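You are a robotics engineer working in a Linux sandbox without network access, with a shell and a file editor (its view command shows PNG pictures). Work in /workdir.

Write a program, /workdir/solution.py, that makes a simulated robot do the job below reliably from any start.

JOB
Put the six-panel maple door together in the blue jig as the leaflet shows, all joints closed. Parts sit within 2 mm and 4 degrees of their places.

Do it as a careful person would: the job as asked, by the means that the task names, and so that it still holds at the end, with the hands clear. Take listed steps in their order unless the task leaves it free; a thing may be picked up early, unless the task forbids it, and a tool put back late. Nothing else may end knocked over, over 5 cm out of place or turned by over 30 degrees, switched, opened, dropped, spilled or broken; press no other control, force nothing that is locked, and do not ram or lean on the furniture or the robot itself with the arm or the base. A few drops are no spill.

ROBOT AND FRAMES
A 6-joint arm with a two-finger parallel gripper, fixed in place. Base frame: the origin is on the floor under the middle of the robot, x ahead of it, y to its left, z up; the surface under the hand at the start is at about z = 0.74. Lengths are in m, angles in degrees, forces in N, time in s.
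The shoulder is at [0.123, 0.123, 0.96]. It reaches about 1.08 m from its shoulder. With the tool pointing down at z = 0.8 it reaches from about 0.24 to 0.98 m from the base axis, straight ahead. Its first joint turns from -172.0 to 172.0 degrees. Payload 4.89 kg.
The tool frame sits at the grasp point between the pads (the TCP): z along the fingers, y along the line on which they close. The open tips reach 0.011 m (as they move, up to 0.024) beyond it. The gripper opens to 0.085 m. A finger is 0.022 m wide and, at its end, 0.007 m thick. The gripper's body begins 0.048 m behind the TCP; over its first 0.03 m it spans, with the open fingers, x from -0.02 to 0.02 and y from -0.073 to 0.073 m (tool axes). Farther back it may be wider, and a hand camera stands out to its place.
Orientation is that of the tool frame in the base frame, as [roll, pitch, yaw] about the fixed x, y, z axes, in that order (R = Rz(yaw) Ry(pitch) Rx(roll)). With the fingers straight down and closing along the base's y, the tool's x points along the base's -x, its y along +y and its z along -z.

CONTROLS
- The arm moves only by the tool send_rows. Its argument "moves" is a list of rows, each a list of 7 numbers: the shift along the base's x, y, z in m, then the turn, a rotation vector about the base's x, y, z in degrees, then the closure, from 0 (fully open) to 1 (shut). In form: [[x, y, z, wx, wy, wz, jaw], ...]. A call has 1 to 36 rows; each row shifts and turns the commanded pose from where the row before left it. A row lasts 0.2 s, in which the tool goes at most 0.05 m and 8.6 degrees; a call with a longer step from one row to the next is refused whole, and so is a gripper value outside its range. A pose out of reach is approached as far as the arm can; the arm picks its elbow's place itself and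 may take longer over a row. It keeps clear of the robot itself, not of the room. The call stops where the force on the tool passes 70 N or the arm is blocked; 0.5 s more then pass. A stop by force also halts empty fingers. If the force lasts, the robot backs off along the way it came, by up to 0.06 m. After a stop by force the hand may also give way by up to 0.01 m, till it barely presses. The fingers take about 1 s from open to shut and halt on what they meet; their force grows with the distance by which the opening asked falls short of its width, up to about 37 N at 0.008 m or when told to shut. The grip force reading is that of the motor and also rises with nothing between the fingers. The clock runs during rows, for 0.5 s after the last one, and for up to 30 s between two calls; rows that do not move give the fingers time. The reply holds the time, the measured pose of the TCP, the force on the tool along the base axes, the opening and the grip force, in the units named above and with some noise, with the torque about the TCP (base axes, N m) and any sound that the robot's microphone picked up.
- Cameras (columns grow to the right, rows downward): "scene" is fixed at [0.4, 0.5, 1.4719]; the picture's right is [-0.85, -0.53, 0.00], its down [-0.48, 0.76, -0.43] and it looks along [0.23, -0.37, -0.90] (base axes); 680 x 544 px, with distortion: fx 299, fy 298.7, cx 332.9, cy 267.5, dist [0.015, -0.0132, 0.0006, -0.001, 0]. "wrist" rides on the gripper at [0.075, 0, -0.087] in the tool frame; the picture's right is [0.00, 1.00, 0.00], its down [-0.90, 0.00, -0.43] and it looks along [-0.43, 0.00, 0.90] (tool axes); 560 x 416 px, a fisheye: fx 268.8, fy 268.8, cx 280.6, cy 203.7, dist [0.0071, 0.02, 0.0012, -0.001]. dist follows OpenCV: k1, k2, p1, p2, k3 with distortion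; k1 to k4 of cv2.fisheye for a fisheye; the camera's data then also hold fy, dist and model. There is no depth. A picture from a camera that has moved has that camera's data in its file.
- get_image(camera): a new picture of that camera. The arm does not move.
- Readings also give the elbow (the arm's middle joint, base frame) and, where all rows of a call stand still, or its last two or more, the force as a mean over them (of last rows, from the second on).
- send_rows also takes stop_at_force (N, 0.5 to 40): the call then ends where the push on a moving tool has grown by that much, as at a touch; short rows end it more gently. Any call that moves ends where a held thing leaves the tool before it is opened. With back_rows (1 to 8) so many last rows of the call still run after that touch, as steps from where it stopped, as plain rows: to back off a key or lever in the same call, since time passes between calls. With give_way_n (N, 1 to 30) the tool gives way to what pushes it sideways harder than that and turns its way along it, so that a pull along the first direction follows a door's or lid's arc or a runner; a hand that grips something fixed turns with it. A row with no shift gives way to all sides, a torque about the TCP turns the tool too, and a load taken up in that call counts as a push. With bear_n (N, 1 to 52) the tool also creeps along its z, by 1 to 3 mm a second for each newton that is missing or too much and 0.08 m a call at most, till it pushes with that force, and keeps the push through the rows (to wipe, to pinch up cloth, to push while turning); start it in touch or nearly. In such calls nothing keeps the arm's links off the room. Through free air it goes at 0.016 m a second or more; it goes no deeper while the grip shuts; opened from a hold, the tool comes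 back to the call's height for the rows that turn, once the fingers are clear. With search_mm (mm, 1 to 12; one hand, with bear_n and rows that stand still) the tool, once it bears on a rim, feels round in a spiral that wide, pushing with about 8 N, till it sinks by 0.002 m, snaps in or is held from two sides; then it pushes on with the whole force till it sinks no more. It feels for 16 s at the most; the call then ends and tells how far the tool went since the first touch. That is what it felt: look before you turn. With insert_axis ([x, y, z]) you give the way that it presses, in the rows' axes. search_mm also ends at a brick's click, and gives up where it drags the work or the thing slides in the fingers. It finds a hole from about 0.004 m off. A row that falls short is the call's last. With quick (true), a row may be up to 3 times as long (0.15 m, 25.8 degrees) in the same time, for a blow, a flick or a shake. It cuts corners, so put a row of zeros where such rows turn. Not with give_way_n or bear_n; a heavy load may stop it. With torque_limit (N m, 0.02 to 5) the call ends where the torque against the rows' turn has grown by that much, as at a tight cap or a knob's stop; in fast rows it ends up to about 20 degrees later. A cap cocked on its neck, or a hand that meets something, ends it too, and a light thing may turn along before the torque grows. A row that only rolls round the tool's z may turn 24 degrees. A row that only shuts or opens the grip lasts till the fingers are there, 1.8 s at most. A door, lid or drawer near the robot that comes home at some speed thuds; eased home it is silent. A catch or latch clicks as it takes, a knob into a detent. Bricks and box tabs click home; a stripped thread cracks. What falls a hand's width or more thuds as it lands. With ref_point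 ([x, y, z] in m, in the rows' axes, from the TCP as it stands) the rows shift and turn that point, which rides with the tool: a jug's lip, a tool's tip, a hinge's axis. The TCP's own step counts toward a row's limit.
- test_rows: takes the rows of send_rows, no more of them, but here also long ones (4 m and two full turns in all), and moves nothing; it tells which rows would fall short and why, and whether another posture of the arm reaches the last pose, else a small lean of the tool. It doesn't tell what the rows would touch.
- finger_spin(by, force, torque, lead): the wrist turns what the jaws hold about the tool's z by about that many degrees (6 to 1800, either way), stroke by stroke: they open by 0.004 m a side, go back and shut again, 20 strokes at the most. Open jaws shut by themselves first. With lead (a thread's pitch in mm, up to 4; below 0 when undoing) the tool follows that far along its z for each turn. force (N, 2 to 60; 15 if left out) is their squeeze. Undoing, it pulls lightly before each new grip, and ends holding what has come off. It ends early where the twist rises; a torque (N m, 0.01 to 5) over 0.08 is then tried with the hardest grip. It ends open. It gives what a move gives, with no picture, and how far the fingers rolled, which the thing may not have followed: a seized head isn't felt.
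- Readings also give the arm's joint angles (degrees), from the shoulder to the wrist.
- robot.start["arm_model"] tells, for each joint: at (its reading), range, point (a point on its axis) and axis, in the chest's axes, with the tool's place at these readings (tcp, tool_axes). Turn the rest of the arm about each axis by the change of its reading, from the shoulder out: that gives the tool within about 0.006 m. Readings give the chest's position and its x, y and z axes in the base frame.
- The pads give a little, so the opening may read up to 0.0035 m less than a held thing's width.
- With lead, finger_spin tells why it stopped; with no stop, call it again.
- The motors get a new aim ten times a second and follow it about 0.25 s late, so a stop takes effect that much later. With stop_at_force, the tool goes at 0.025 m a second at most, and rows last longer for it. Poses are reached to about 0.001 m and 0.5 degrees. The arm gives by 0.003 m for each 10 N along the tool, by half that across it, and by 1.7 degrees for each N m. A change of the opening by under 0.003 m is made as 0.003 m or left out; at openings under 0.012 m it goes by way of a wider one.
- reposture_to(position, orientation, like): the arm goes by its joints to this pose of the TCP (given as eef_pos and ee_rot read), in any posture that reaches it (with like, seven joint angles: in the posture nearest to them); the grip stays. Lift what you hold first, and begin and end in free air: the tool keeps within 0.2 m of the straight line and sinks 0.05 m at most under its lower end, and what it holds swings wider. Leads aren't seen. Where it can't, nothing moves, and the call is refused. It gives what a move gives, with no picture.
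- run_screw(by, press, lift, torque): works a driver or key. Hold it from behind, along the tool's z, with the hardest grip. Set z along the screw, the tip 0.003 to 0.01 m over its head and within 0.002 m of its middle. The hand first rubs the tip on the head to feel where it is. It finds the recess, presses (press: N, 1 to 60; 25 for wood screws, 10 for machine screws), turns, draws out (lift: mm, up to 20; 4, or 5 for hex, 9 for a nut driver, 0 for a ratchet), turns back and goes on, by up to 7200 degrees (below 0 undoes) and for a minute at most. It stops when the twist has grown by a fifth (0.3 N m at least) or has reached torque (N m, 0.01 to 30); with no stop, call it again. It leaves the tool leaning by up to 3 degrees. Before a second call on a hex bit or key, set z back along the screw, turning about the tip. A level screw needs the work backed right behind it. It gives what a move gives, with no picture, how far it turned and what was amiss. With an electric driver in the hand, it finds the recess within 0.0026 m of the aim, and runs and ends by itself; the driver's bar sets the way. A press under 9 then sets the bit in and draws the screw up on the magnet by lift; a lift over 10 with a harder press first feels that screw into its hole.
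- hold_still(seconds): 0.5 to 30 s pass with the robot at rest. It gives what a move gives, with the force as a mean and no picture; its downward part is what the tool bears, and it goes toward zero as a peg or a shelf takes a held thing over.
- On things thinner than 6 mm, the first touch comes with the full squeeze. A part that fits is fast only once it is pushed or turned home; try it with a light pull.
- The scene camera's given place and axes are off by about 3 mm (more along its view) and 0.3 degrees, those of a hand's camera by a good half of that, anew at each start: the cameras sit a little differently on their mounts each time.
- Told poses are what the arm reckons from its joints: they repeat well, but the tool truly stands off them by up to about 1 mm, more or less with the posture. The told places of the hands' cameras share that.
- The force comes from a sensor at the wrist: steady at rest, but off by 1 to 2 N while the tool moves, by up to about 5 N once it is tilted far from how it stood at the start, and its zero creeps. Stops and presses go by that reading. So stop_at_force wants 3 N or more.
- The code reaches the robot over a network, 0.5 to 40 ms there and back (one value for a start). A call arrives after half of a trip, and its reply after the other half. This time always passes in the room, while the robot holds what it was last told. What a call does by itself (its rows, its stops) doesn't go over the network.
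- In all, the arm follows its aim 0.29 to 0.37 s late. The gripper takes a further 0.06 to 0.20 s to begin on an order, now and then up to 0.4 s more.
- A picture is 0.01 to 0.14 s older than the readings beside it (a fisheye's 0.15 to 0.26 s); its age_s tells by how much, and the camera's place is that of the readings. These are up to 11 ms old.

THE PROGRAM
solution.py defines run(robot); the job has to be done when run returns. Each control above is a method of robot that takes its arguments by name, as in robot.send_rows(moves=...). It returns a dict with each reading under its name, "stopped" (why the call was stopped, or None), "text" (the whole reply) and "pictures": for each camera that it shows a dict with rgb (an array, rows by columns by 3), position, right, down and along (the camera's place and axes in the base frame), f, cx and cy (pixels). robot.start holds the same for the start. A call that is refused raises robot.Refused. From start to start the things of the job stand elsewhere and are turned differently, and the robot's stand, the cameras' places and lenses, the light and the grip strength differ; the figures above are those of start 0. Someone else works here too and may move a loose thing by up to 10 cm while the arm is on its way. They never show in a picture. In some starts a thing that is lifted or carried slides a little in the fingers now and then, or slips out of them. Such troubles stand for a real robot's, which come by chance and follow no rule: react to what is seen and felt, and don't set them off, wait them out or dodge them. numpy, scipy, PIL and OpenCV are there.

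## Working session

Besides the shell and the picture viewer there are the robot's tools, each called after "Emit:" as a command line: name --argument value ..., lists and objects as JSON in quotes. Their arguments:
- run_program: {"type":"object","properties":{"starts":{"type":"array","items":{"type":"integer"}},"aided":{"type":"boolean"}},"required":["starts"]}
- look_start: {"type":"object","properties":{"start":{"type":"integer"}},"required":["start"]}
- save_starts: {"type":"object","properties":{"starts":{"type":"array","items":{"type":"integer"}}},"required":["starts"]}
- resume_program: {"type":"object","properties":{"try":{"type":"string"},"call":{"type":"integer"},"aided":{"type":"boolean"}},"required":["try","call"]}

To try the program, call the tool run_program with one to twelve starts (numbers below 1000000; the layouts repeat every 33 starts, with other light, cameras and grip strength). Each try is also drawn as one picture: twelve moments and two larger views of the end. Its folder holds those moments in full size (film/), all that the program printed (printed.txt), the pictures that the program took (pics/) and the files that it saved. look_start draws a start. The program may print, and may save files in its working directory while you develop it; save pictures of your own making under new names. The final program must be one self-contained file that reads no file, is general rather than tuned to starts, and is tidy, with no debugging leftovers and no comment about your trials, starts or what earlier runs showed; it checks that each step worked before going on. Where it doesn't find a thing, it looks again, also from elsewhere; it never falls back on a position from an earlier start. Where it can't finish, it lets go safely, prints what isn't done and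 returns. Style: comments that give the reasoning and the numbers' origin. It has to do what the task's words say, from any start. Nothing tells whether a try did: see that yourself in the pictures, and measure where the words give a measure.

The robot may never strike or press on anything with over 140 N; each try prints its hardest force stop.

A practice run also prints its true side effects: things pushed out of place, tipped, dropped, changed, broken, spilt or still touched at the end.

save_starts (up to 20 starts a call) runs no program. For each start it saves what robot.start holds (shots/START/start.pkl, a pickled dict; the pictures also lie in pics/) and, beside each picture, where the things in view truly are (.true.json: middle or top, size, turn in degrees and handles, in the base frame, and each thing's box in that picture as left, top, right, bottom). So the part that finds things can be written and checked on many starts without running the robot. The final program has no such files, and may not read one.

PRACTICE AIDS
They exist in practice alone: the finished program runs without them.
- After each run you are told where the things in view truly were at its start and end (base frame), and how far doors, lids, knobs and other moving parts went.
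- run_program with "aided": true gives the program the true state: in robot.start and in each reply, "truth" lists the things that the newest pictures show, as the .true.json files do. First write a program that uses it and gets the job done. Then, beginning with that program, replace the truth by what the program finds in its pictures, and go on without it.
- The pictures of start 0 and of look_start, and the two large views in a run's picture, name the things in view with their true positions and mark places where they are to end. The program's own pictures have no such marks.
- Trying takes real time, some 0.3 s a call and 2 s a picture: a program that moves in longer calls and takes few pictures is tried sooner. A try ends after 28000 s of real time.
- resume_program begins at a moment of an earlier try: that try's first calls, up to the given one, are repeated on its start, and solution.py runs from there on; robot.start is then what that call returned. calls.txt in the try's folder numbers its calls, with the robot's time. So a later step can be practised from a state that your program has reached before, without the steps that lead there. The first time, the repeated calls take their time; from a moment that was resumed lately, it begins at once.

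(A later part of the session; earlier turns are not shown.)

```bash
cd /workdir && cat src/a_geom.py src/b_shape.py src/c_view.py
```

```text
import contextlib
import functools
import itertools

import cv2
import numpy as np
from scipy.ndimage import maximum_filter
from scipy.spatial.transform import Rotation

MM = 0.001
DEG = np.pi / 180
X, Y, Z = np.eye(3)


# ---------------------------------------------------------------- poses (4 x 4 matrices)

def pose(rot=None, at=(0, 0, 0)):
    T = np.eye(4)
    if rot is not None:
        T[:3, :3] = rot
    T[:3, 3] = at
    return T


def shift(x=0.0, y=0.0, z=0.0):
    return pose(None, (x, y, z))


def lifted(T, height):
    return shift(0, 0, height) @ T


def turn(axis, degrees):
    return pose(Rotation.from_rotvec(np.asarray(axis) * degrees * DEG).as_matrix())


def motion(v):
    """The pose for six numbers: a shift (m) and a rotation vector (rad)."""
    return pose(Rotation.from_rotvec(v[3:6]).as_matrix(), v[:3])


def numbers(T):
    """The inverse of motion()."""
    return np.r_[T[:3, 3], Rotation.from_matrix(T[:3, :3]).as_rotvec()]


def inv(T):
    return pose(T[:3, :3].T, -T[:3, :3].T @ T[:3, 3])


def apply(T, points):
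    return np.asarray(points) @ T[:3, :3].T + T[:3, 3]


def unit(v):
    return v / np.maximum(np.linalg.norm(v, axis=-1, keepdims=True), 1e-12)


def heading(v):
    return np.arctan2(v[1], v[0]) / DEG


def spread(x, y, z, rx, ry, rz):
    """Six standard deviations, given in mm and degrees."""
    return np.array([x * MM, y * MM, z * MM, rx * DEG, ry * DEG, rz * DEG])


def span(half, step):
    n = int(round(half / step))
    return np.arange(-n, n + 1) * step


def between(A, B, share):
    """The pose a share of the way from A to B: a straight shift and an even turn."""
    step = Rotation.from_matrix(B[:3, :3] @ A[:3, :3].T).as_rotvec()
    return pose(Rotation.from_rotvec(step * share).as_matrix() @ A[:3, :3],
                A[:3, 3] + share * (B[:3, 3] - A[:3, 3]))


def apart(A, B):
    """The distance (m) and the angle (degrees) between two poses."""
    v = numbers(inv(A) @ B)
    return np.linalg.norm(v[:3]), np.linalg.norm(v[3:]) / DEG


def pointing_down(yaw, tilt=0.0):
    """The hand with its camera toward `yaw`; `tilt` swings the fingers toward the camera's side."""
    return turn(Z, yaw) @ turn(Y, -tilt) @ turn(X, 180)


def blocks(boxes, T):
    """Boxes ((low, high) on each axis) standing at T, as rows of centre, half sizes and axes."""
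    boxes = np.asarray(boxes, float).reshape(-1, 3, 2)
    return np.c_[apply(T, boxes.mean(2)), np.ptp(boxes, axis=2) / 2, np.tile(T[:3, :3].T.ravel(), (len(boxes), 1))]


def clearance(a, b, enough=0.05):
    """The least gap between two sets of blocks, by their separating axes; below zero if they cut."""
    reach = np.linalg.norm(a[:, 3:6], axis=1)[:, None] + enough
    local = np.einsum("bij,abj->abi", b[:, 6:].reshape(-1, 3, 3), a[:, None, :3] - b[:, :3])
    i, j = np.nonzero(np.linalg.norm(np.maximum(np.abs(local) - b[:, 3:6], 0), axis=2) < reach)
    if not len(i):
        return enough
    a, b = a[i], b[j]
    A, B = a[:, 6:].reshape(-1, 3, 3), b[:, 6:].reshape(-1, 3, 3)
    axes = np.concatenate([A, B, unit(np.cross(A[:, :, None], B[:, None]).reshape(-1, 9, 3) + 1e-9)], 1)
    gap = (np.abs(axes @ (a[:, :3] - b[:, :3])[..., None])
           - np.abs(axes @ A.transpose(0, 2, 1)) @ a[:, 3:6, None]
           - np.abs(axes @ B.transpose(0, 2, 1)) @ b[:, 3:6, None])
    return min(enough, gap.max(1).min())


# ---------------------------------------------------------------- shapes

class Shape:
    """A solid made of boxes (x0, x1, y0, y1, z0, z1, in mm) with points along its outer edges.

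    Each point has the direction of its edge and the normals of the two faces that meet there.
    """

    def __init__(self, name, boxes, colour, hull=None, step=4.0):
        self.name, self.kind, self.colour = name, name.split()[-1], colour
        boxes = np.sort(np.array(boxes, float).reshape(-1, 3, 2), axis=2)
        self.boxes = boxes * MM
        self.half = np.abs(self.boxes).max(axis=(0, 2))
        self.length = np.eye(3)[self.half.argmax()]
        # Fewer boxes round it, to keep clear of.
        self.hull = np.sort(np.reshape(hull, (-1, 3, 2)), axis=2) * MM if hull else np.c_[-self.half, self.half][None]
        cuts = [np.unique(boxes[:, a]) for a in range(3)]
        full = np.zeros([len(c) + 1 for c in cuts], bool)       # cells, with an empty border
        for box in boxes:
            full[tuple(slice(*(np.searchsorted(cuts[a], box[a]) + 1)) for a in range(3))] = True
        self.edges = []
        for a in range(3):
            b, c = (a + 1) % 3, (a + 2) % 3
            cells = full.transpose(a, b, c)
            for j, k in itertools.product(range(len(cuts[b])), range(len(cuts[c]))):
                four = cells[:, j:j + 2, k:k + 2].reshape(-1, 4)
                corner = np.where(four.sum(1) == 1, four.argmax(1), -1)
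                for which, run in itertools.groupby(range(len(corner)), corner.__getitem__):
                    if which >= 0:
                        run = list(run)
                        ends = np.zeros((2, 3))
                        ends[:, a] = cuts[a][run[0] - 1], cuts[a][run[-1]]
                        ends[:, b], ends[:, c] = cuts[b][j], cuts[c][k]
                        self.edges.append((ends, np.eye(3)[b] * (1 - 2 * (which // 2)),
                                           np.eye(3)[c] * (1 - 2 * (which % 2))))
        rows = []
        for index, (ends, n1, n2) in enumerate(self.edges):
            length = np.linalg.norm(ends[1] - ends[0])
            if length < 1:
                continue
            # Short edges get more than their share: they alone fix a long part lengthwise.
            count = int(max(2, min(length / 2.0, 6), length / step))
            margin = min(1.5, length / 3) / length
            for t in np.linspace(margin, 1 - margin, count):
                rows.append(np.r_[(ends[0] + t * (ends[1] - ends[0])) * MM,
                                  (ends[1] - ends[0]) / length, n1, n2, index])
        rows = np.array(rows)
        self.points, self.along, self.n1, self.n2 = (rows[:, i:i + 3] for i in (0, 3, 6, 9))
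        self.edge = rows[:, 12].astype(int)

    def skin(self):
        """Points spread over the hull, and for each its outward normal times its share of the area."""
        size = np.ptp(self.hull, axis=2)
        step, points, normals = np.sqrt(2 * (size * np.roll(size, 1, 1)).sum() / 160), [], []
        for box, axis, side in itertools.product(self.hull, range(3), (0, 1)):
            counts = np.where(np.arange(3) == axis, 1, np.ceil(np.ptp(box, axis=1) / step)).astype(int)
            face = np.array(list(itertools.product(*(np.linspace(*ends, 2 * n + 1)[1::2] for ends, n in zip(box, counts)))))
            face[:, axis] = box[axis, side]
            inside = ((face[:, None] > self.hull[..., 0] + 1e-6) & (face[:, None] < self.hull[..., 1] - 1e-6)).all(2).any(1)
            area = np.prod(np.delete(np.ptp(box, axis=1), axis)) / len(face)
            points += list(face[~inside])
            normals += [np.eye(3)[axis] * (2 * side - 1) * area] * (~inside).sum()
        return np.array(points), np.array(normals)

    def hides(self, T, eye, points):
        """Which of the points (base frame) this solid, standing at T, hides from the eye."""
        back = inv(T)
        start = apply(back, eye)
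        ray = apply(back, points) - start
        ray = np.where(np.abs(ray) < 1e-9, 1e-9, ray)
        t = (self.boxes[None] - start[None, None, :, None]) / ray[:, None, :, None]
        enter, leave = t.min(3).max(2), t.max(3).min(2)
        limit = 1 - 0.3 * MM / np.linalg.norm(ray, axis=1, keepdims=True)
        return ((enter < leave) & (enter < limit) & (leave > 0)).any(1)


def both(*boxes, axis):
    """The boxes and their mirror images along an axis."""
    sign = np.ones(6)
    sign[2 * axis:2 * axis + 2] = -1
    return [np.array(b) * s for b in boxes for s in (np.ones(6), sign)]


# Weights on red, green and blue that make a material stand out from the brown bench and its
# grey highlights.
WOOD = np.array([0.6, 0.7, -0.85], np.float32)
BLUE = np.array([-0.55, 0.25, 0.85], np.float32)

# The parts' sizes, fitted to close pictures from many sides. Every part has its thickness along y.
# Grooves are 6.4 wide and 10 deep, tenons and panels 5.8 thick, so a joint has 0.3 mm of play a side.
STILE = Shape("stile", both((-240, 240, 3.2, 9.5, -22.5, 22.5), axis=1)
              + both((230.3, 240, -3.2, 3.2, -22.5, 22.5), (85.3, 204.7, -3.2, 3.2, -22.5, 12.5), axis=0)
              + [(-59.7, 59.7, -3.2, 3.2, -22.5, 12.5), (-240, 240, -3.2, 3.2, -22.5, -2.5)], WOOD)
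RAIL_BOXES = (both((-22.5, 22.5, 3.2, 9.5, -80, 80), axis=1)
              + both((-12.4, 12.4, -2.9, 2.9, 80, 104), axis=2) + [(-12.5, 12.5, -3.2, 3.2, -80, 80)])
RAIL_HULL = [(-22.5, 22.5, -9.5, 9.5, -80, 80), (-12.4, 12.4, -2.9, 2.9, -104, 104)]
MIDDLE_RAIL = Shape("middle rail", RAIL_BOXES, WOOD, RAIL_HULL)
END_RAIL = Shape("end rail", RAIL_BOXES + [(-22.5, -12.5, -3.2, 3.2, -80, 80)], WOOD, RAIL_HULL)    # groove at +x
MUNTIN = Shape("muntin", both((-49.6, 49.6, 3.2, 9.5, -15, 15), axis=1)
               + [(-49.6, 49.6, -3.2, 3.2, -5.7, 5.7), (-59.3, 59.3, -2.9, 2.9, -5.7, 5.7)], WOOD,
               [(-49.6, 49.6, -9.5, 9.5, -15, 15), (-59.3, 59.3, -2.9, 2.9, -5.7, 5.7)])
PANEL = Shape("panel", [(-59.3, 59.3, -2.85, 2.85, -41.7, 41.7)], WOOD)
# The jig's origin is on the bench under its middle: a plate, two pairs of cheeks and two end stops.
# The figures are those of its bevelled edges as they show in pictures.
JIG_BOXES = ([(-274.7, 274.7, -44.5, 44.5, 0, 11.1)]
             + both(*both((155.3, 224.8, 10.1, 28.7, 11.1, 37.4), axis=1), (240.9, 261.8, -19.7, 19.7, 11.1, 37.4), axis=0))
JIG = Shape("jig", JIG_BOXES, BLUE, JIG_BOXES)


def finger_tip(width):
    """How far the finger tips reach past the TCP: they swing on links 57 mm long."""
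    return 0.024 - 0.057 * (1 - np.sqrt(1 - (max(width / 2 - 0.006, 0) / 0.057) ** 2))


def hand_boxes(width):
    """The gripper in the tool frame at an opening, measured in pictures of it."""
    w, tip = max(width, 0.0) / 2 / MM, finger_tip(width) / MM
    boxes = (both((-11, 11, w, w + 7.5, tip - 38, tip), (-8, 8, w, w + 14, tip - 45, tip - 7),
                 (-19.5, 19.5, min(w, 12), w + 30, tip - 60, tip - 38), axis=1)
            + [(-19.5, 19.5, -64 - w / 4, 64 + w / 4, -105, min(tip - 60, -48)),     # knuckles
               (-38, 38, -38, 38, -200, -105),                                        # body
               (-55, -35, -26, 26, -120, -81),                                        # box on its back
               (35, 70, -6, 6, -130, -98), (64, 99, -13, 13, -119, -86)])             # camera
    return np.reshape(boxes, (-1, 3, 2)) * MM


def hand_outline(width):
    """Sets of points (tool frame) whose hulls cover the gripper in the wrist camera's picture."""
    w, tip = max(width, 0.0) / 2 / MM, finger_tip(width) / MM
    pad = [(11, w, tip), (11, w + 8, tip), (11, w, tip - 38), (8, w + 15, tip - 8), (8, w + 24, tip - 40)]
    inner = [(19.5, w + 2, tip - 43), (19.5, w + 10, tip - 35), (19.5, w + 20, tip - 40), (19.5, 6, -85), (19.5, 24, -85)]
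    outer = [(10, w + 10, tip - 45), (10, w + 28, tip - 27), (10, w + 38, tip - 35), (10, 62 + w / 3, -78), (10, 30, -90)]
    palm = [(18, 0, -53), (18, 25, -53), (18, 45, -62), (30, 45, -90), (30, 0, -90)]
    sets = []
    for corners, side in itertools.product((pad, inner, outer, palm), (-1, 1)):
        points = np.vstack([np.array(corners) * [x, side, 1] for x in (-1, 1)]) * MM
        sets.append(np.vstack([(points[:, None] * t + points * (1 - t)).reshape(-1, 3) for t in (0.25, 0.5)]))
    return sets


# ---------------------------------------------------------------- pictures

class View:
    """One picture with its camera. `told` is the camera's pose as the robot gives it."""

    def __init__(self, picture):
        self.rgb = np.asarray(picture["rgb"], np.float32)
        u, _, vt = np.linalg.svd(np.stack([picture[k] for k in ("right", "down", "along")], 1))
        self.told = pose(u @ vt, picture["position"])
        self.T = self.told
        self.f = np.array([picture["f"], picture.get("fy", picture["f"])])
        self.centre = np.array([picture["cx"], picture["cy"]])
        self.dist = np.asarray(picture["dist"], float)
        self.fisheye = picture["model"] == "fisheye"
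        self.smooth = cv2.GaussianBlur(self.rgb, (0, 0), 0.6)
        self.valid = np.ones(self.rgb.shape[:2], np.uint8)
        self.valid[:3] = self.valid[-3:] = self.valid[:, :3] = self.valid[:, -3:] = 0
        if self.fisheye:
            v, u = np.indices(self.valid.shape)
            # The lens's image circle ends about 1.07 focal lengths from the centre.
            self.valid[np.hypot(u - self.centre[0], v - self.centre[1]) > 1.04 * self.f[0]] = 0

    @property
    def eye(self):
        return self.T[:3, 3]

    def middle(self, height):
        """Where the middle of the picture's unhidden part meets a height."""
        ray = (self.T @ turn(X, 12))[:3, 2]
        return (self.eye + ray * (height - self.eye[2]) / min(ray[2], -0.5))[:2]

    def project(self, points):
        c = (points - self.eye) @ self.T[:3, :3]
        k = self.dist
        if self.fisheye:
            r = np.maximum(np.hypot(c[..., 0], c[..., 1]), 1e-9)
            t = np.minimum(np.arctan2(r, c[..., 2]), 1.5)
            t2 = t * t
            bent = t * (1 + t2 * (k[0] + t2 * (k[1] + t2 * (k[2] + t2 * k[3]))))
            return c[..., :2] * (bent / r)[..., None] * self.f + self.centre
        x, y = (np.clip(c[..., i] / np.maximum(c[..., 2], 1e-3), -1.7, 1.7) for i in (0, 1))
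        r2 = x * x + y * y
        q = 1 + r2 * (k[0] + r2 * (k[1] + r2 * k[4]))
        return np.stack([x * q + 2 * k[2] * x * y + k[3] * (r2 + 2 * x * x),
                         y * q + 2 * k[3] * x * y + k[2] * (r2 + 2 * y * y)], -1) * self.f + self.centre

    def rays(self):
        """The direction of every second pixel."""
        v, u = np.indices(self.valid.shape)[:, ::2, ::2]
        flat, t = (np.dstack([u, v]) - self.centre) / self.f, np.linspace(0, 1.4, 200)
        angle = np.interp(np.linalg.norm(flat, axis=2), t * np.polyval(np.r_[self.dist[::-1], 1], t * t), t)
        return np.dstack([unit(flat) * np.sin(angle)[..., None], np.cos(angle)]) @ self.T[:3, :3].T

    def shows(self, uv):
        return sample(self.valid, uv, cv2.INTER_NEAREST) > 0


def sample(image, uv, mode=cv2.INTER_LINEAR):
    """The image's values at pixel places of any array shape; zero outside."""
    flat = np.asarray(uv, np.float32).reshape(-1, 2)
    padded = np.zeros((len(flat) // 1000 * 1000 + 1000, 2), np.float32)   # remap limits a side's length
    padded[:len(flat)] = flat
    out = cv2.remap(image, padded.reshape(-1, 1000, 2), None, mode)
    return out.reshape((-1,) + image.shape[2:])[:len(flat)].reshape(uv.shape[:-1] + image.shape[2:])
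```

```bash
cd /workdir && cat src/d_fit.py src/d_silhouette.py src/e_arm.py
```

```text
# ---------------------------------------------------------------- fitting shapes to pictures

class Outline:
    """The edge points of a shape that a view should show, and where."""

    def __init__(self, view, shape, T, others=(), sides=False, within=9.0):
        R = T[:3, :3]
        points = apply(T, shape.points)
        to_eye = unit(view.eye - points)
        n1, n2 = shape.n1 @ R.T, shape.n2 @ R.T
        c1, c2 = (n1 * to_eye).sum(1), (n2 * to_eye).sum(1)
        # The light comes from above: an upward face is brighter than whatever lies past its edge.
        lit1, lit2 = (n1[:, 2] > 0.75) & (c1 > 0.2), (n2[:, 2] > 0.75) & (c2 > 0.2)
        lit = lit1 | lit2
        outward = np.where((lit1 | (~lit & (c1 > c2)))[:, None], n2, n1)
        keep = lit.copy()
        if sides:       # an upright face shows its edge only against the background
            keep |= (np.maximum(c1, c2) > 0.02) & (np.minimum(c1, c2) < 0.02)
        uv = view.project(points)
        keep &= view.shows(uv) & (np.linalg.norm(view.eye - points, axis=1) < within)
        for solid, where in [(shape, T), *others]:
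            if keep.any():
                keep[keep] = ~solid.hides(where, view.eye, points[keep])
        self.view, self.colour = view, shape.colour
        self.points, self.uv, self.lit = shape.points[keep], uv[keep], lit[keep] & (not sides)
        self.direction = np.abs(shape.along[keep]).argmax(1)
        self.share = np.bincount(shape.edge[keep])[shape.edge[keep]] ** -0.7      # short edges count, too
        self.tangent = unit(view.project(points[keep] + 1e-4 * shape.along[keep] @ R.T) - self.uv)
        self.normal = self.tangent[:, ::-1] * [-1, 1]
        side = ((view.project(points[keep] + 1e-4 * outward[keep]) - self.uv) * self.normal).sum(1)
        self.normal *= np.where(side < 0, -1, 1)[:, None]

    def contrast(self, step):
        """How much like this outline's edges a colour step from inside to outside is."""
        lit = self.lit.reshape((-1,) + (1,) * (step.ndim - 2))
        # Against white paper only the hue tells.
        signed = np.maximum(step @ (self.colour + 0.12), (step[..., 0] - step[..., 2]) * self.colour[0])
        return np.where(lit, signed, 0.8 * np.linalg.norm(step, axis=-1))

    def measure(self, reach):
        """Looks for each edge up to `reach` pixels to either side. Sets `found` and `offset`."""
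        s = span(reach + 1, 0.25)
        grid = (self.uv[:, None, None] + s[:, None, None] * self.normal[:, None, None]
                + np.array([-1.0, 0, 1.0])[:, None] * self.tangent[:, None, None])
        profile = sample(self.view.smooth, grid, cv2.INTER_CUBIC).mean(2)
        slope, s = self.contrast(profile[:, :-4] - profile[:, 4:]), s[2:-2]
        peak = (slope[:, 2:-2] >= slope[:, 1:-3]) & (slope[:, 2:-2] > slope[:, 3:-1])
        k = np.argmax(np.where(peak, slope[:, 2:-2], 0) * np.exp(-0.5 * (s[2:-2] / reach) ** 2), 1) + 2
        rows = np.arange(len(k))
        a, b, c = slope[rows, k - 2], slope[rows, k], slope[rows, k + 2]
        self.found = peak[rows, k - 2] & (b > 3.0)
        self.weight = np.clip(b / 12, 0.1, 1) * self.found
        self.offset = s[k] + np.clip(0.25 * (a - c) / np.minimum(a - 2 * b + c, -1e-6), -0.5, 0.5)
        self.offset -= 0.2 * self.lit       # blur makes a bright face look that much larger

    def misfit(self, T):
        """Pixels from each measured edge to where the shape at T has it."""
        return ((self.view.project(apply(T, self.points)) - self.uv) * self.normal).sum(1) - self.offset


class Fit:
    """A shape's pose, refined on its edges in some views.

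    `prior` holds the six standard deviations of the first guess, in the axes of `frame` or the shape's
    own; a seventh is for the 0.2 pixels or so by which a part's shaded edges lie inward.
    `support` is the share of expected edges that were seen in place, for the worse edge direction.
    """

    def __init__(self, views, shape, T, prior, others=(), sides=False, reach=3.0, within=9.0, frame=None):
        v, frame = np.zeros(len(prior)), T if frame is None else frame
        rest = inv(frame) @ T
        for r in (reach, min(reach, 2.0), 1.25):
            lines = [Outline(view, shape, frame @ motion(v) @ rest, others, sides, within) for view in views]
            lines = [line for line in lines if len(line.uv)]
            if not lines:
                self.T, self.support, self.count, self.score, self.evidence = T, 0.0, 0, 0.0, 0.0
                return
            for line in lines:
                line.measure(r)
            weight = np.concatenate([line.weight for line in lines])

            def misfit(v):
                return np.concatenate([line.misfit(frame @ motion(v) @ rest) for line in lines]) + (v[6:] - 0.2).sum()
            v = least_squares(misfit, weight, v, prior, r)
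        self.T = frame @ motion(v) @ rest
        good = (weight > 0) & (np.abs(misfit(v)) < 0.9)
        direction = np.concatenate([line.direction for line in lines])
        shares = [good[direction == a].mean() for a in range(3) if (direction == a).sum() >= 5]
        self.support, self.count = min(shares, default=0.0), int(good.sum())
        share = np.concatenate([line.share for line in lines])
        self.score = np.average(weight * np.exp(-(misfit(v) / 0.8) ** 2), weights=share)
        self.evidence = (self.score - 0.35) * share.sum()


def least_squares(misfit, weight, v, prior, reach):
    """Gauss-Newton steps that give little weight to edges far off."""
    r = misfit(v)
    J = np.stack([(misfit(v + 1e-5 * e) - r) / 1e-5 for e in np.eye(len(v))], 1)
    for scale in (0.7, 0.5, 0.35, 0.3, 0.3):
        # Half a pixel for each point: neighbours' errors aren't independent.
        w = weight / (1 + (r / (scale * reach)) ** 2) ** 2 / 0.5 ** 2
        H = J.T @ (J * w[:, None]) + np.diag(prior ** -2.0)
        step = -np.linalg.solve(H, J.T @ (w * r) + v / prior ** 2)
        v, r = v + step, r + J @ step
    return v


def best_shifts(view, shape, T, ranges, count, others=(), sides=False, frame=None):
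    """Tries a grid of motions of the shape ({which of the six: values}); returns the best few poses."""
    line = Outline(view, shape, T, others, sides)
    if len(line.uv) < 8:
        return [T]
    grid = np.zeros((int(np.prod([len(r) for r in ranges.values()])), 6))
    grid[:, list(ranges)] = list(itertools.product(*ranges.values()))
    frame, scores = T if frame is None else frame, []
    points = apply(inv(frame) @ T, line.points)
    for part in np.array_split(grid, len(grid) * len(line.uv) // 200000 + 1):
        moved = np.einsum("mij,nj->nmi", Rotation.from_rotvec(part[:, 3:]).as_matrix(), points) + part[:, :3]
        uv = view.project(apply(frame, moved))
        out = 1.5 * line.normal[:, None]
        contrast = line.contrast(sample(view.smooth, uv - out) - sample(view.smooth, uv + out))
        scores.append(line.share @ (np.tanh(contrast / 30) * view.shows(uv)))
    scores = np.concatenate(scores).reshape([len(r) for r in ranges.values()])
    peaks = np.flatnonzero(scores == maximum_filter(scores, 3))
    return [frame @ motion(grid[i]) @ inv(frame) @ T for i in peaks[np.argsort(-scores.flat[peaks])[:count]]]


def best_shift(view, shape, T, ranges, others=(), sides=False, frame=None):
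    return best_shifts(view, shape, T, ranges, 1, others, sides, frame)[0]


def find_rectangles(view, height, length, width, colour, near, radius, least):
    """Level rectangles of a material at a height, within `radius` of `near`: (score, pose), best first.

    The picture is laid flat onto that height. A place scores by the least of the colour steps over
    the rectangle's sides, so a piece of something longer or wider doesn't count.
    """
    cell = min(2.0 * MM, width / 4)
    axis = span(np.hypot(radius + length / 2, width / 2) + 0.01, cell)
    gx, gy = np.meshgrid(axis, axis)
    points = np.stack([gx + near[0], gy + near[1], np.full_like(gx, height)], -1)
    uv = view.project(points)
    seen = (view.shows(uv) & (unit(view.eye - points)[..., 2] > 0.45)).astype(np.float32)
    flat = np.dstack([sample(view.smooth @ colour, uv) * seen, seen])
    # In the turned picture half the length is a whole number of cells, and so is half the width.
    a, b = 2 * int(np.clip(round(length / 0.01), 8, 32)), int(round(width / 2 / cell))
    step = np.array([length / 2 / a, width / 2 / b])
    inner = (radius / step).astype(int)
    middle = inner + [a + 2, b + 2]
    hits = []
    for angle in np.linspace(0, 180, int(length / cell * 0.6) + 1, endpoint=False):
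        M = turn(Z, angle)[:2, :2] * step / cell
        level = cv2.warpAffine(flat, np.c_[M, len(axis) // 2 - M @ middle], tuple(2 * middle + 1),
                               flags=cv2.WARP_INVERSE_MAP | cv2.INTER_LINEAR)
        steps = []
        for box, sides in (((int(a * 0.8) | 1, 1), [(x * a // 2, y * b, 0, 2 * y) for x in (-1, 1) for y in (-1, 1)]),
                           ((1, int(b * 1.4) | 1), [(x * a, 0, 2 * x, 0) for x in (-1, 1)])):
            mean = cv2.blur(level, box)
            mean = np.where(mean[..., 1] > 0.5, mean[..., 0] / np.maximum(mean[..., 1], 0.5), np.float32("nan"))
            for x, y, dx, dy in sides:
                inside, outside = (mean[b + 2 + y + k * dy:, a + 2 + x + k * dx:][:2 * inner[1] + 1, :2 * inner[0] + 1]
                                   for k in (-1, 1))
                steps.append(inside - outside)
        score = np.fmax(np.min(steps, 0) + 0.05 * sum(steps), 0)
        for j, i in zip(*np.nonzero((score > least) & (score == cv2.dilate(score, np.ones((5, 9)))))):
            at = (np.array([i, j]) - inner) * step
            hits.append((float(score[j, i]), shift(near[0], near[1], height) @ turn(Z, angle) @ shift(*at)))
    found = []
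    for score, T in sorted(hits, key=lambda hit: -hit[0]):
        if all(np.linalg.norm(T[:3, 3] - other[:3, 3]) > max(width, 0.015) for _, other in found):
            found.append((score, T))
    return found


# ---------------------------------------------------------------- finding a part that may lie in any way

def cast(solids, eye, rays):
    """How far each ray goes before it meets one of some blocks."""
    nearest = np.full(rays.shape[:-1], np.inf)
    for block in itertools.chain(*solids):
        axes, way = block[6:].reshape(3, 3), block[:3] - eye
        cone = rays @ unit(way) > np.sqrt(max(1 - block[3:6] @ block[3:6] / (way @ way), 0)) - 1e-3
        ends = (axes @ way + [[[-1]], [[1]]] * block[3:6]) / (rays[cone] @ axes.T + 1e-12)
        enter, leave = ends.min(0).max(1), ends.max(0).min(1)
        nearest[cone] = np.minimum(nearest[cone], np.where((0 < enter) & (enter < leave), enter, np.inf))
    return nearest


class Backdrop:
    """A picture, at half size, set against what a cell knows.

    `wood` is 1 where it shows wood that no known part accounts for, -1 where it shows bare bench
    or jig, and 0 where it can't tell. `depth` is the distance to the known things.
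    """

    def __init__(self, view, cell):
        self.view, self.rays = view, view.rays()
        plane = (cell.bench - view.eye[2]) / np.minimum(self.rays[..., 2], -0.2)
        # The bench reaches some way past the outermost things on it.
        on_bench = (cell.outside(view.eye + self.rays * plane[..., None]) < 0.12) & (self.rays[..., 2] < -0.2)
        groups = ([cell.jig.blocks()], [p.blocks() for p in cell.parts if p.shape is not PANEL],
                  [p.blocks() for p in cell.parts if p.shape is PANEL], cell.white)
        layers = [np.where(on_bench, plane, 9.0), *(cast(group, view.eye, self.rays) for group in groups)]
        self.depth, front = np.min(layers, 0).astype(np.float32), np.argmin(layers, 0)
        seen = (view.valid[::2, ::2] > 0) & (self.depth < 9)
        # Each less a rim, for the blur and for errors in the known poses.
        bare, frame, panel = (seen & (cv2.erode(mask.astype(np.uint8), np.ones((3, 3))) > 0)
                              for mask in (front < 2, front == 2, front == 3))
        # Colour as brightness, red over blue, and green over both, in logarithms from the bench's own.
        colour = np.log(cv2.GaussianBlur(view.rgb, (0, 0), 1.2)[::2, ::2] + 2) @ [[0, 1, -0.5], [1, 0, 1], [0, -1, -0.5]]
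        colour -= np.median(colour[bare & (front == 0)], 0) if (bare & (front == 0)).any() else 0
        # Weights fitted to pictures in many lights: wood is greener than the bench, a panel redder than the frame.
        wood, red = np.tanh(colour @ [1.25, 0.75, 75] - 1.5), np.tanh(colour @ [2.4, 20, -55] + 0.3)
        self.wood = (wood * bare).astype(np.float32)
        self.over_frame = (0.4 * np.minimum(wood, red) * frame).astype(np.float32)
        self.over_panel = (0.4 * np.minimum(wood, -red) * panel).astype(np.float32)

    def blobs(self, least):
        """For each patch of stray wood over some area, the largest first: the points that it hides."""
        mask = ((self.wood > 0.5) & (self.depth < 0.7)).astype(np.uint8)
        mask &= cv2.dilate(cv2.erode(mask, np.ones((2, 2))), np.ones((2, 2)), anchor=(0, 0))
        labels = cv2.connectedComponents(mask)[1]
        areas = np.bincount(labels.ravel(), (mask * (2 * self.depth / self.view.f[0]) ** 2).ravel())
        return [self.view.eye + self.rays[labels == i] * self.depth[labels == i, None]
                for i in np.argsort(-np.bincount(labels.ravel())) if areas[i] > least]

    def evidence(self, shape, points):
        """What the picture says for or against a shape's wood at some points."""
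        uv = self.view.project(points) / 2
        shown = np.linalg.norm(points - self.view.eye, axis=-1) < sample(self.depth, uv, cv2.INTER_NEAREST) + 2 * MM
        return sample(self.wood + (self.over_frame if shape is PANEL else self.over_panel), uv) * shown

    def cover(self, shape, rot, at):
        """For many poses of a shape: the stray wood that it covers, less the bare background (solid angle)."""
        points, normals = (v @ rot.transpose(0, 2, 1) for v in shape.skin)
        points = points + at[:, None]
        to_eye = self.view.eye - points
        angle = np.maximum((normals * to_eye).sum(-1), 0) / np.maximum(np.linalg.norm(to_eye, axis=-1), 0.1) ** 3
        return (self.evidence(shape, points) * angle).sum(1)


def silhouette_poses(backdrops, shape, seeds, bench, rng):
    """Poses of a shape near some points that best cover the stray wood in some pictures.

    Many guesses each take random steps, which get shorter, and the worst drop out.
    """
    def scored(rot, at):
        at[:, 2] = np.maximum(at[:, 2], bench + (np.abs(rot[:, 2]) @ shape.hull[:, :, 1].T).max(1))
        return np.concatenate([sum(backdrop.cover(shape, rot[i:i + 600], at[i:i + 600]) for backdrop in backdrops)
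                               for i in range(0, len(at), 600)])
    # Half of the guesses lie squarely on a face, as most things do.
    square = Rotation.from_euler("yxz", np.c_[np.full(3000, 90 * (shape.kind == "rail")), rng.integers(0, 2, 3000) * 90,
                                              rng.uniform(0, 180, 3000)], degrees=True)
    rot = Rotation.from_quat(np.vstack([square.as_quat(), rng.normal(size=(3000, 4))])).as_matrix()
    at = rng.choice(seeds, len(rot)) + np.einsum("nij,nj->ni", rot, rng.normal(size=(len(rot), 3)) * shape.half / 3)
    best = np.argsort(-scored(rot, at))[:150]
    lever = np.maximum(np.roll(shape.half, 1), np.roll(shape.half, 2))
    for reach in np.geomspace(0.014, 0.001, 22):
        tries = 1800 // len(best)
        rot, at = rot[best.repeat(tries)], at[best.repeat(tries)]
        steps = rng.normal(size=(len(at), 6)) * reach * (rng.random((len(at), 6)) < 0.5)
        steps[::tries] = 0
        at += np.einsum("nij,nj->ni", rot, steps[:, :3])
        rot = rot @ Rotation.from_rotvec(steps[:, 3:] / lever).as_matrix()
        score = scored(rot, at).reshape(-1, tries)
        best = (score.argmax(1) + tries * np.arange(len(score)))[np.argsort(-score.max(1))[:max(10, int(len(score) * 0.85))]]
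    return [pose(rot[i], at[i]) for i in best]


# ---------------------------------------------------------------- the arm

OPEN = 0.0853
# The wrist camera in the tool frame, as the robot's description gives it.
CAMERA = pose(np.array([[0, 1, 0], [-0.9028, 0, -0.43], [-0.43, 0, 0.9028]]).T, (0.075, 0, -0.087))


class Trouble(Exception):
    """A step did not work; the text says why."""


class Arm:
    """The robot's moves and readings, with a model of its joints to plan them."""

    def __init__(self, robot):
        self.robot = robot
        start, model = robot.start, robot.start["arm_model"]
        chest = shift(*start["chest position"])
        self.joints = [i for i, axis in enumerate(model["axis"]) if any(axis)]
        self.axes = unit(np.array(model["axis"])[self.joints])
        self.points = apply(chest, np.array(model["point"])[self.joints])
        self.home = np.array(model["at"])[self.joints] * DEG
        self.limits = np.array(model["range"])[self.joints] * DEG
        self.home_tool = chest @ pose(Rotation.from_matrix(np.array(model["tool_axes"]).T).as_matrix(), model["tcp"])
        self.cross = np.cross(np.eye(3), self.axes[:, None])
        self.jaw = 0.0
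        self.least_width = 0.0      # an opening under this means that the load is gone
        self.read(start)
        self.aim = self.T           # the pose that the rows so far add up to

    def read(self, reply):
        self.T = pose(Rotation.from_euler("xyz", reply["ee_rot"], degrees=True).as_matrix(), reply["eef_pos"])
        self.q = np.array(reply["joint angles"])[self.joints] * DEG
        self.force = np.array(reply.get("mean force") or reply["ft_force"])
        self.torque = np.array(reply["torque"])
        self.width, self.stopped, self.reply = reply["gripper_width"], reply["stopped"], reply

    def chain(self, q):
        """The tool's pose, and each joint's point and axis, at the joint angles q."""
        angle = (q - self.home)[:, None, None]
        turns = np.eye(3) + np.sin(angle) * self.cross + (1 - np.cos(angle)) * self.cross @ self.cross
        R, t, points, axes = np.eye(3), np.zeros(3), [], []
        for step, point, axis in zip(turns, self.points, self.axes):
            points.append(R @ point + t)
            axes.append(R @ axis)
            R = R @ step
            t = points[-1] - R @ point
        return pose(R, t) @ self.home_tool, np.array(points), np.array(axes)

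    def solve(self, T, q=None):
        """Joint angles for a tool pose, in the kind of posture that the guess `q` has; or None.

        With one pad above the other, the usual posture would hang the wrist down to the bench, so
        the wrist is then turned over.
        """
        if q is None:
            q = self.home.copy()
            q[0] += (heading(T[:3, 3] - self.points[0]) - heading(self.home_tool[:3, 3] - self.points[0])) * DEG
            if abs(T[2, 1]) > 0.8:
                q[3:5] -= np.pi / 2, np.pi
            x = self.chain(q)[0][:3, :3].T @ T[:3, :3]
            q[5] += np.arctan2(x[1, 0] - x[0, 1], x[0, 0] + x[1, 1])
        side = np.sign(q[4])
        for _ in range(25):
            tool, points, axes = self.chain(q)
            error = np.r_[T[:3, 3] - tool[:3, 3], Rotation.from_matrix(T[:3, :3] @ tool[:3, :3].T).as_rotvec()]
            if np.abs(error).max() < 2e-5:
                q = np.r_[q[:5], (q[5] + np.pi) % (2 * np.pi) - np.pi]
                # Stay off the stops, off the straight elbow and off the wrist's dead point.
                return q if self.leeway(q) > 2 * DEG and q[2] > 14 * DEG and side * np.sin(q[4]) > 0.25 else None
            J = np.c_[np.cross(axes, tool[:3, 3] - points), axes].T
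            step = np.linalg.solve(J.T @ J + 1e-5 * np.eye(6), J.T @ error)
            q = q + step * min(1, 0.4 / np.abs(step).max())
            q[2] = max(q[2], 5 * DEG)
        return None

    def leeway(self, q):
        """The least angle between a joint and its stops."""
        return min((q - self.limits[:, 0]).min(), (self.limits[:, 1] - q).min())

    def links(self, q):
        """Blocks round the forearm and its round end, 120 mm thick, and the wrist's three housings."""
        tool, points, axes = self.chain(q)
        end = points[3] + 0.009 * unit(points[3] - points[2])
        wrist = tool[:3, 3] - 0.242 * tool[:3, 2]       # where the last two axes meet
        rows = []
        for a, b, across, past, half in ((points[2], end, axes[3], 0, 0.06), (end, end + MM * axes[3], Z, 0.06, 0.06),
                                         (points[3], points[4], axes[4], 0.05, 0.046), (points[4], wrist, axes[3], 0.057, 0.046),
                                         (wrist, wrist + 0.03 * tool[:3, 2], axes[4], 0.05, 0.046)):
            along = unit(b - a)
            across = unit(np.cross(along, across))
            rows.append(np.r_[(a + b) / 2, np.linalg.norm(b - a) / 2 + past, half, half, along, across, np.cross(along, across)])
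        return np.array(rows)

    def call(self, rows, **options):
        """Sends up to 36 rows. False if the robot stopped the move."""
        try:
            self.read(self.robot.send_rows(moves=rows, **options))
        except self.robot.Refused as refusal:
            self.aim = self.T
            raise Trouble(f"a move was refused: {refusal}") from refusal
        slipped = self.least_width and (self.width < self.least_width or "left the tool" in (self.stopped or ""))
        if slipped or self.stopped:
            self.aim = self.T
        if slipped:
            raise Trouble("the part has slipped out of the fingers")
        return not self.stopped

    def send(self, poses, still=0, **options):
        """One row to each pose, then rows at rest. False if the robot stopped the move."""
        rows = []
        for T in [*poses, *[poses[-1] if poses else self.aim] * still]:
            twist = Rotation.from_matrix(T[:3, :3] @ self.aim[:3, :3].T).as_rotvec(degrees=True)
            rows.append([float(v) for v in (*(T[:3, 3] - self.aim[:3, 3]), *twist, self.jaw)])
            self.aim = T
        return all(self.call(rows[first:first + 36], **options) for first in range(0, len(rows), 36))

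    def follow(self, postures):
        """Goes through some joint angles and comes to rest. False if the robot stopped the move.

        The robot picks the joint angles itself, so they are checked just past the wrist's dead point.
        """
        poses = [self.chain(q)[0] for q in postures]
        past = next((i for i, q in enumerate(postures) if np.sin(q[4]) * np.sign(self.q[4]) < -0.24), 0)
        if past:
            if not self.send(poses[:past + 1], still=2):
                return False
            if np.abs(self.q - postures[past]).max() > 20 * DEG:
                raise Trouble("the wrist has not turned over")
        return self.send(poses[past:], still=2)

    def steps(self, start, goal, step):
        """Poses along the straight way, at most `step` apart (turns: as if on a lever of 0.15 m)."""
        way, angle = apart(start, goal)
        count = int(max(way / step, angle / min(6.0, step * 400)) + 0.999) or 1
        return [between(start, goal, (i + 1) / count) for i in range(count)]

    def line(self, goal, step=0.03, **options):
        return self.send(self.steps(self.aim, goal, step), **options)

    def settle(self):
        """In free air, takes out what the robot's running sum of the rows has drifted from ours."""
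        way, angle = apart(self.T, self.aim)
        # Poses are reached on a grid of about 1 mm and half a degree; less than that is no drift.
        if way > 0.95 * MM or angle > 0.5:
            goal, self.aim = self.aim, self.T
            self.line(goal, still=2)

    def swing(self, a, b, point=None):
        """Joint angles row by row from one posture to another, easing in and out.

        A `point` in the tool frame goes straight, unless the wrist turns over. Rows that the arm
        can't take are None.
        """
        rough = [self.chain(a + (b - a) * s)[0] for s in np.linspace(0, 1, 5)]
        way, angle = np.max([apart(A, B) for A, B in zip(rough, rough[1:])], 0) * 4
        # The easing's peak speed is 1.5 times the mean; a row may go 50 mm and 8.6 degrees.
        count = int(1.5 * max(way / 0.044, angle / 8.0)) + 1
        for s in np.arange(1, count + 1) / count:
            s = s * s * (3 - 2 * s)
            q = a + (b - a) * s
            if point is not None and np.sin(a[4]) * np.sin(b[4]) > 0.05:
                T = self.chain(q)[0]
                q = self.solve(shift(*apply((1 - s) * rough[0] + s * rough[-1] - T, point)) @ T, q)
            yield q

    def grip(self, opening):
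        self.jaw, self.least_width = float(np.clip(1 - opening / OPEN, 0, 1)), 0.0
        self.send([], still=1)
```

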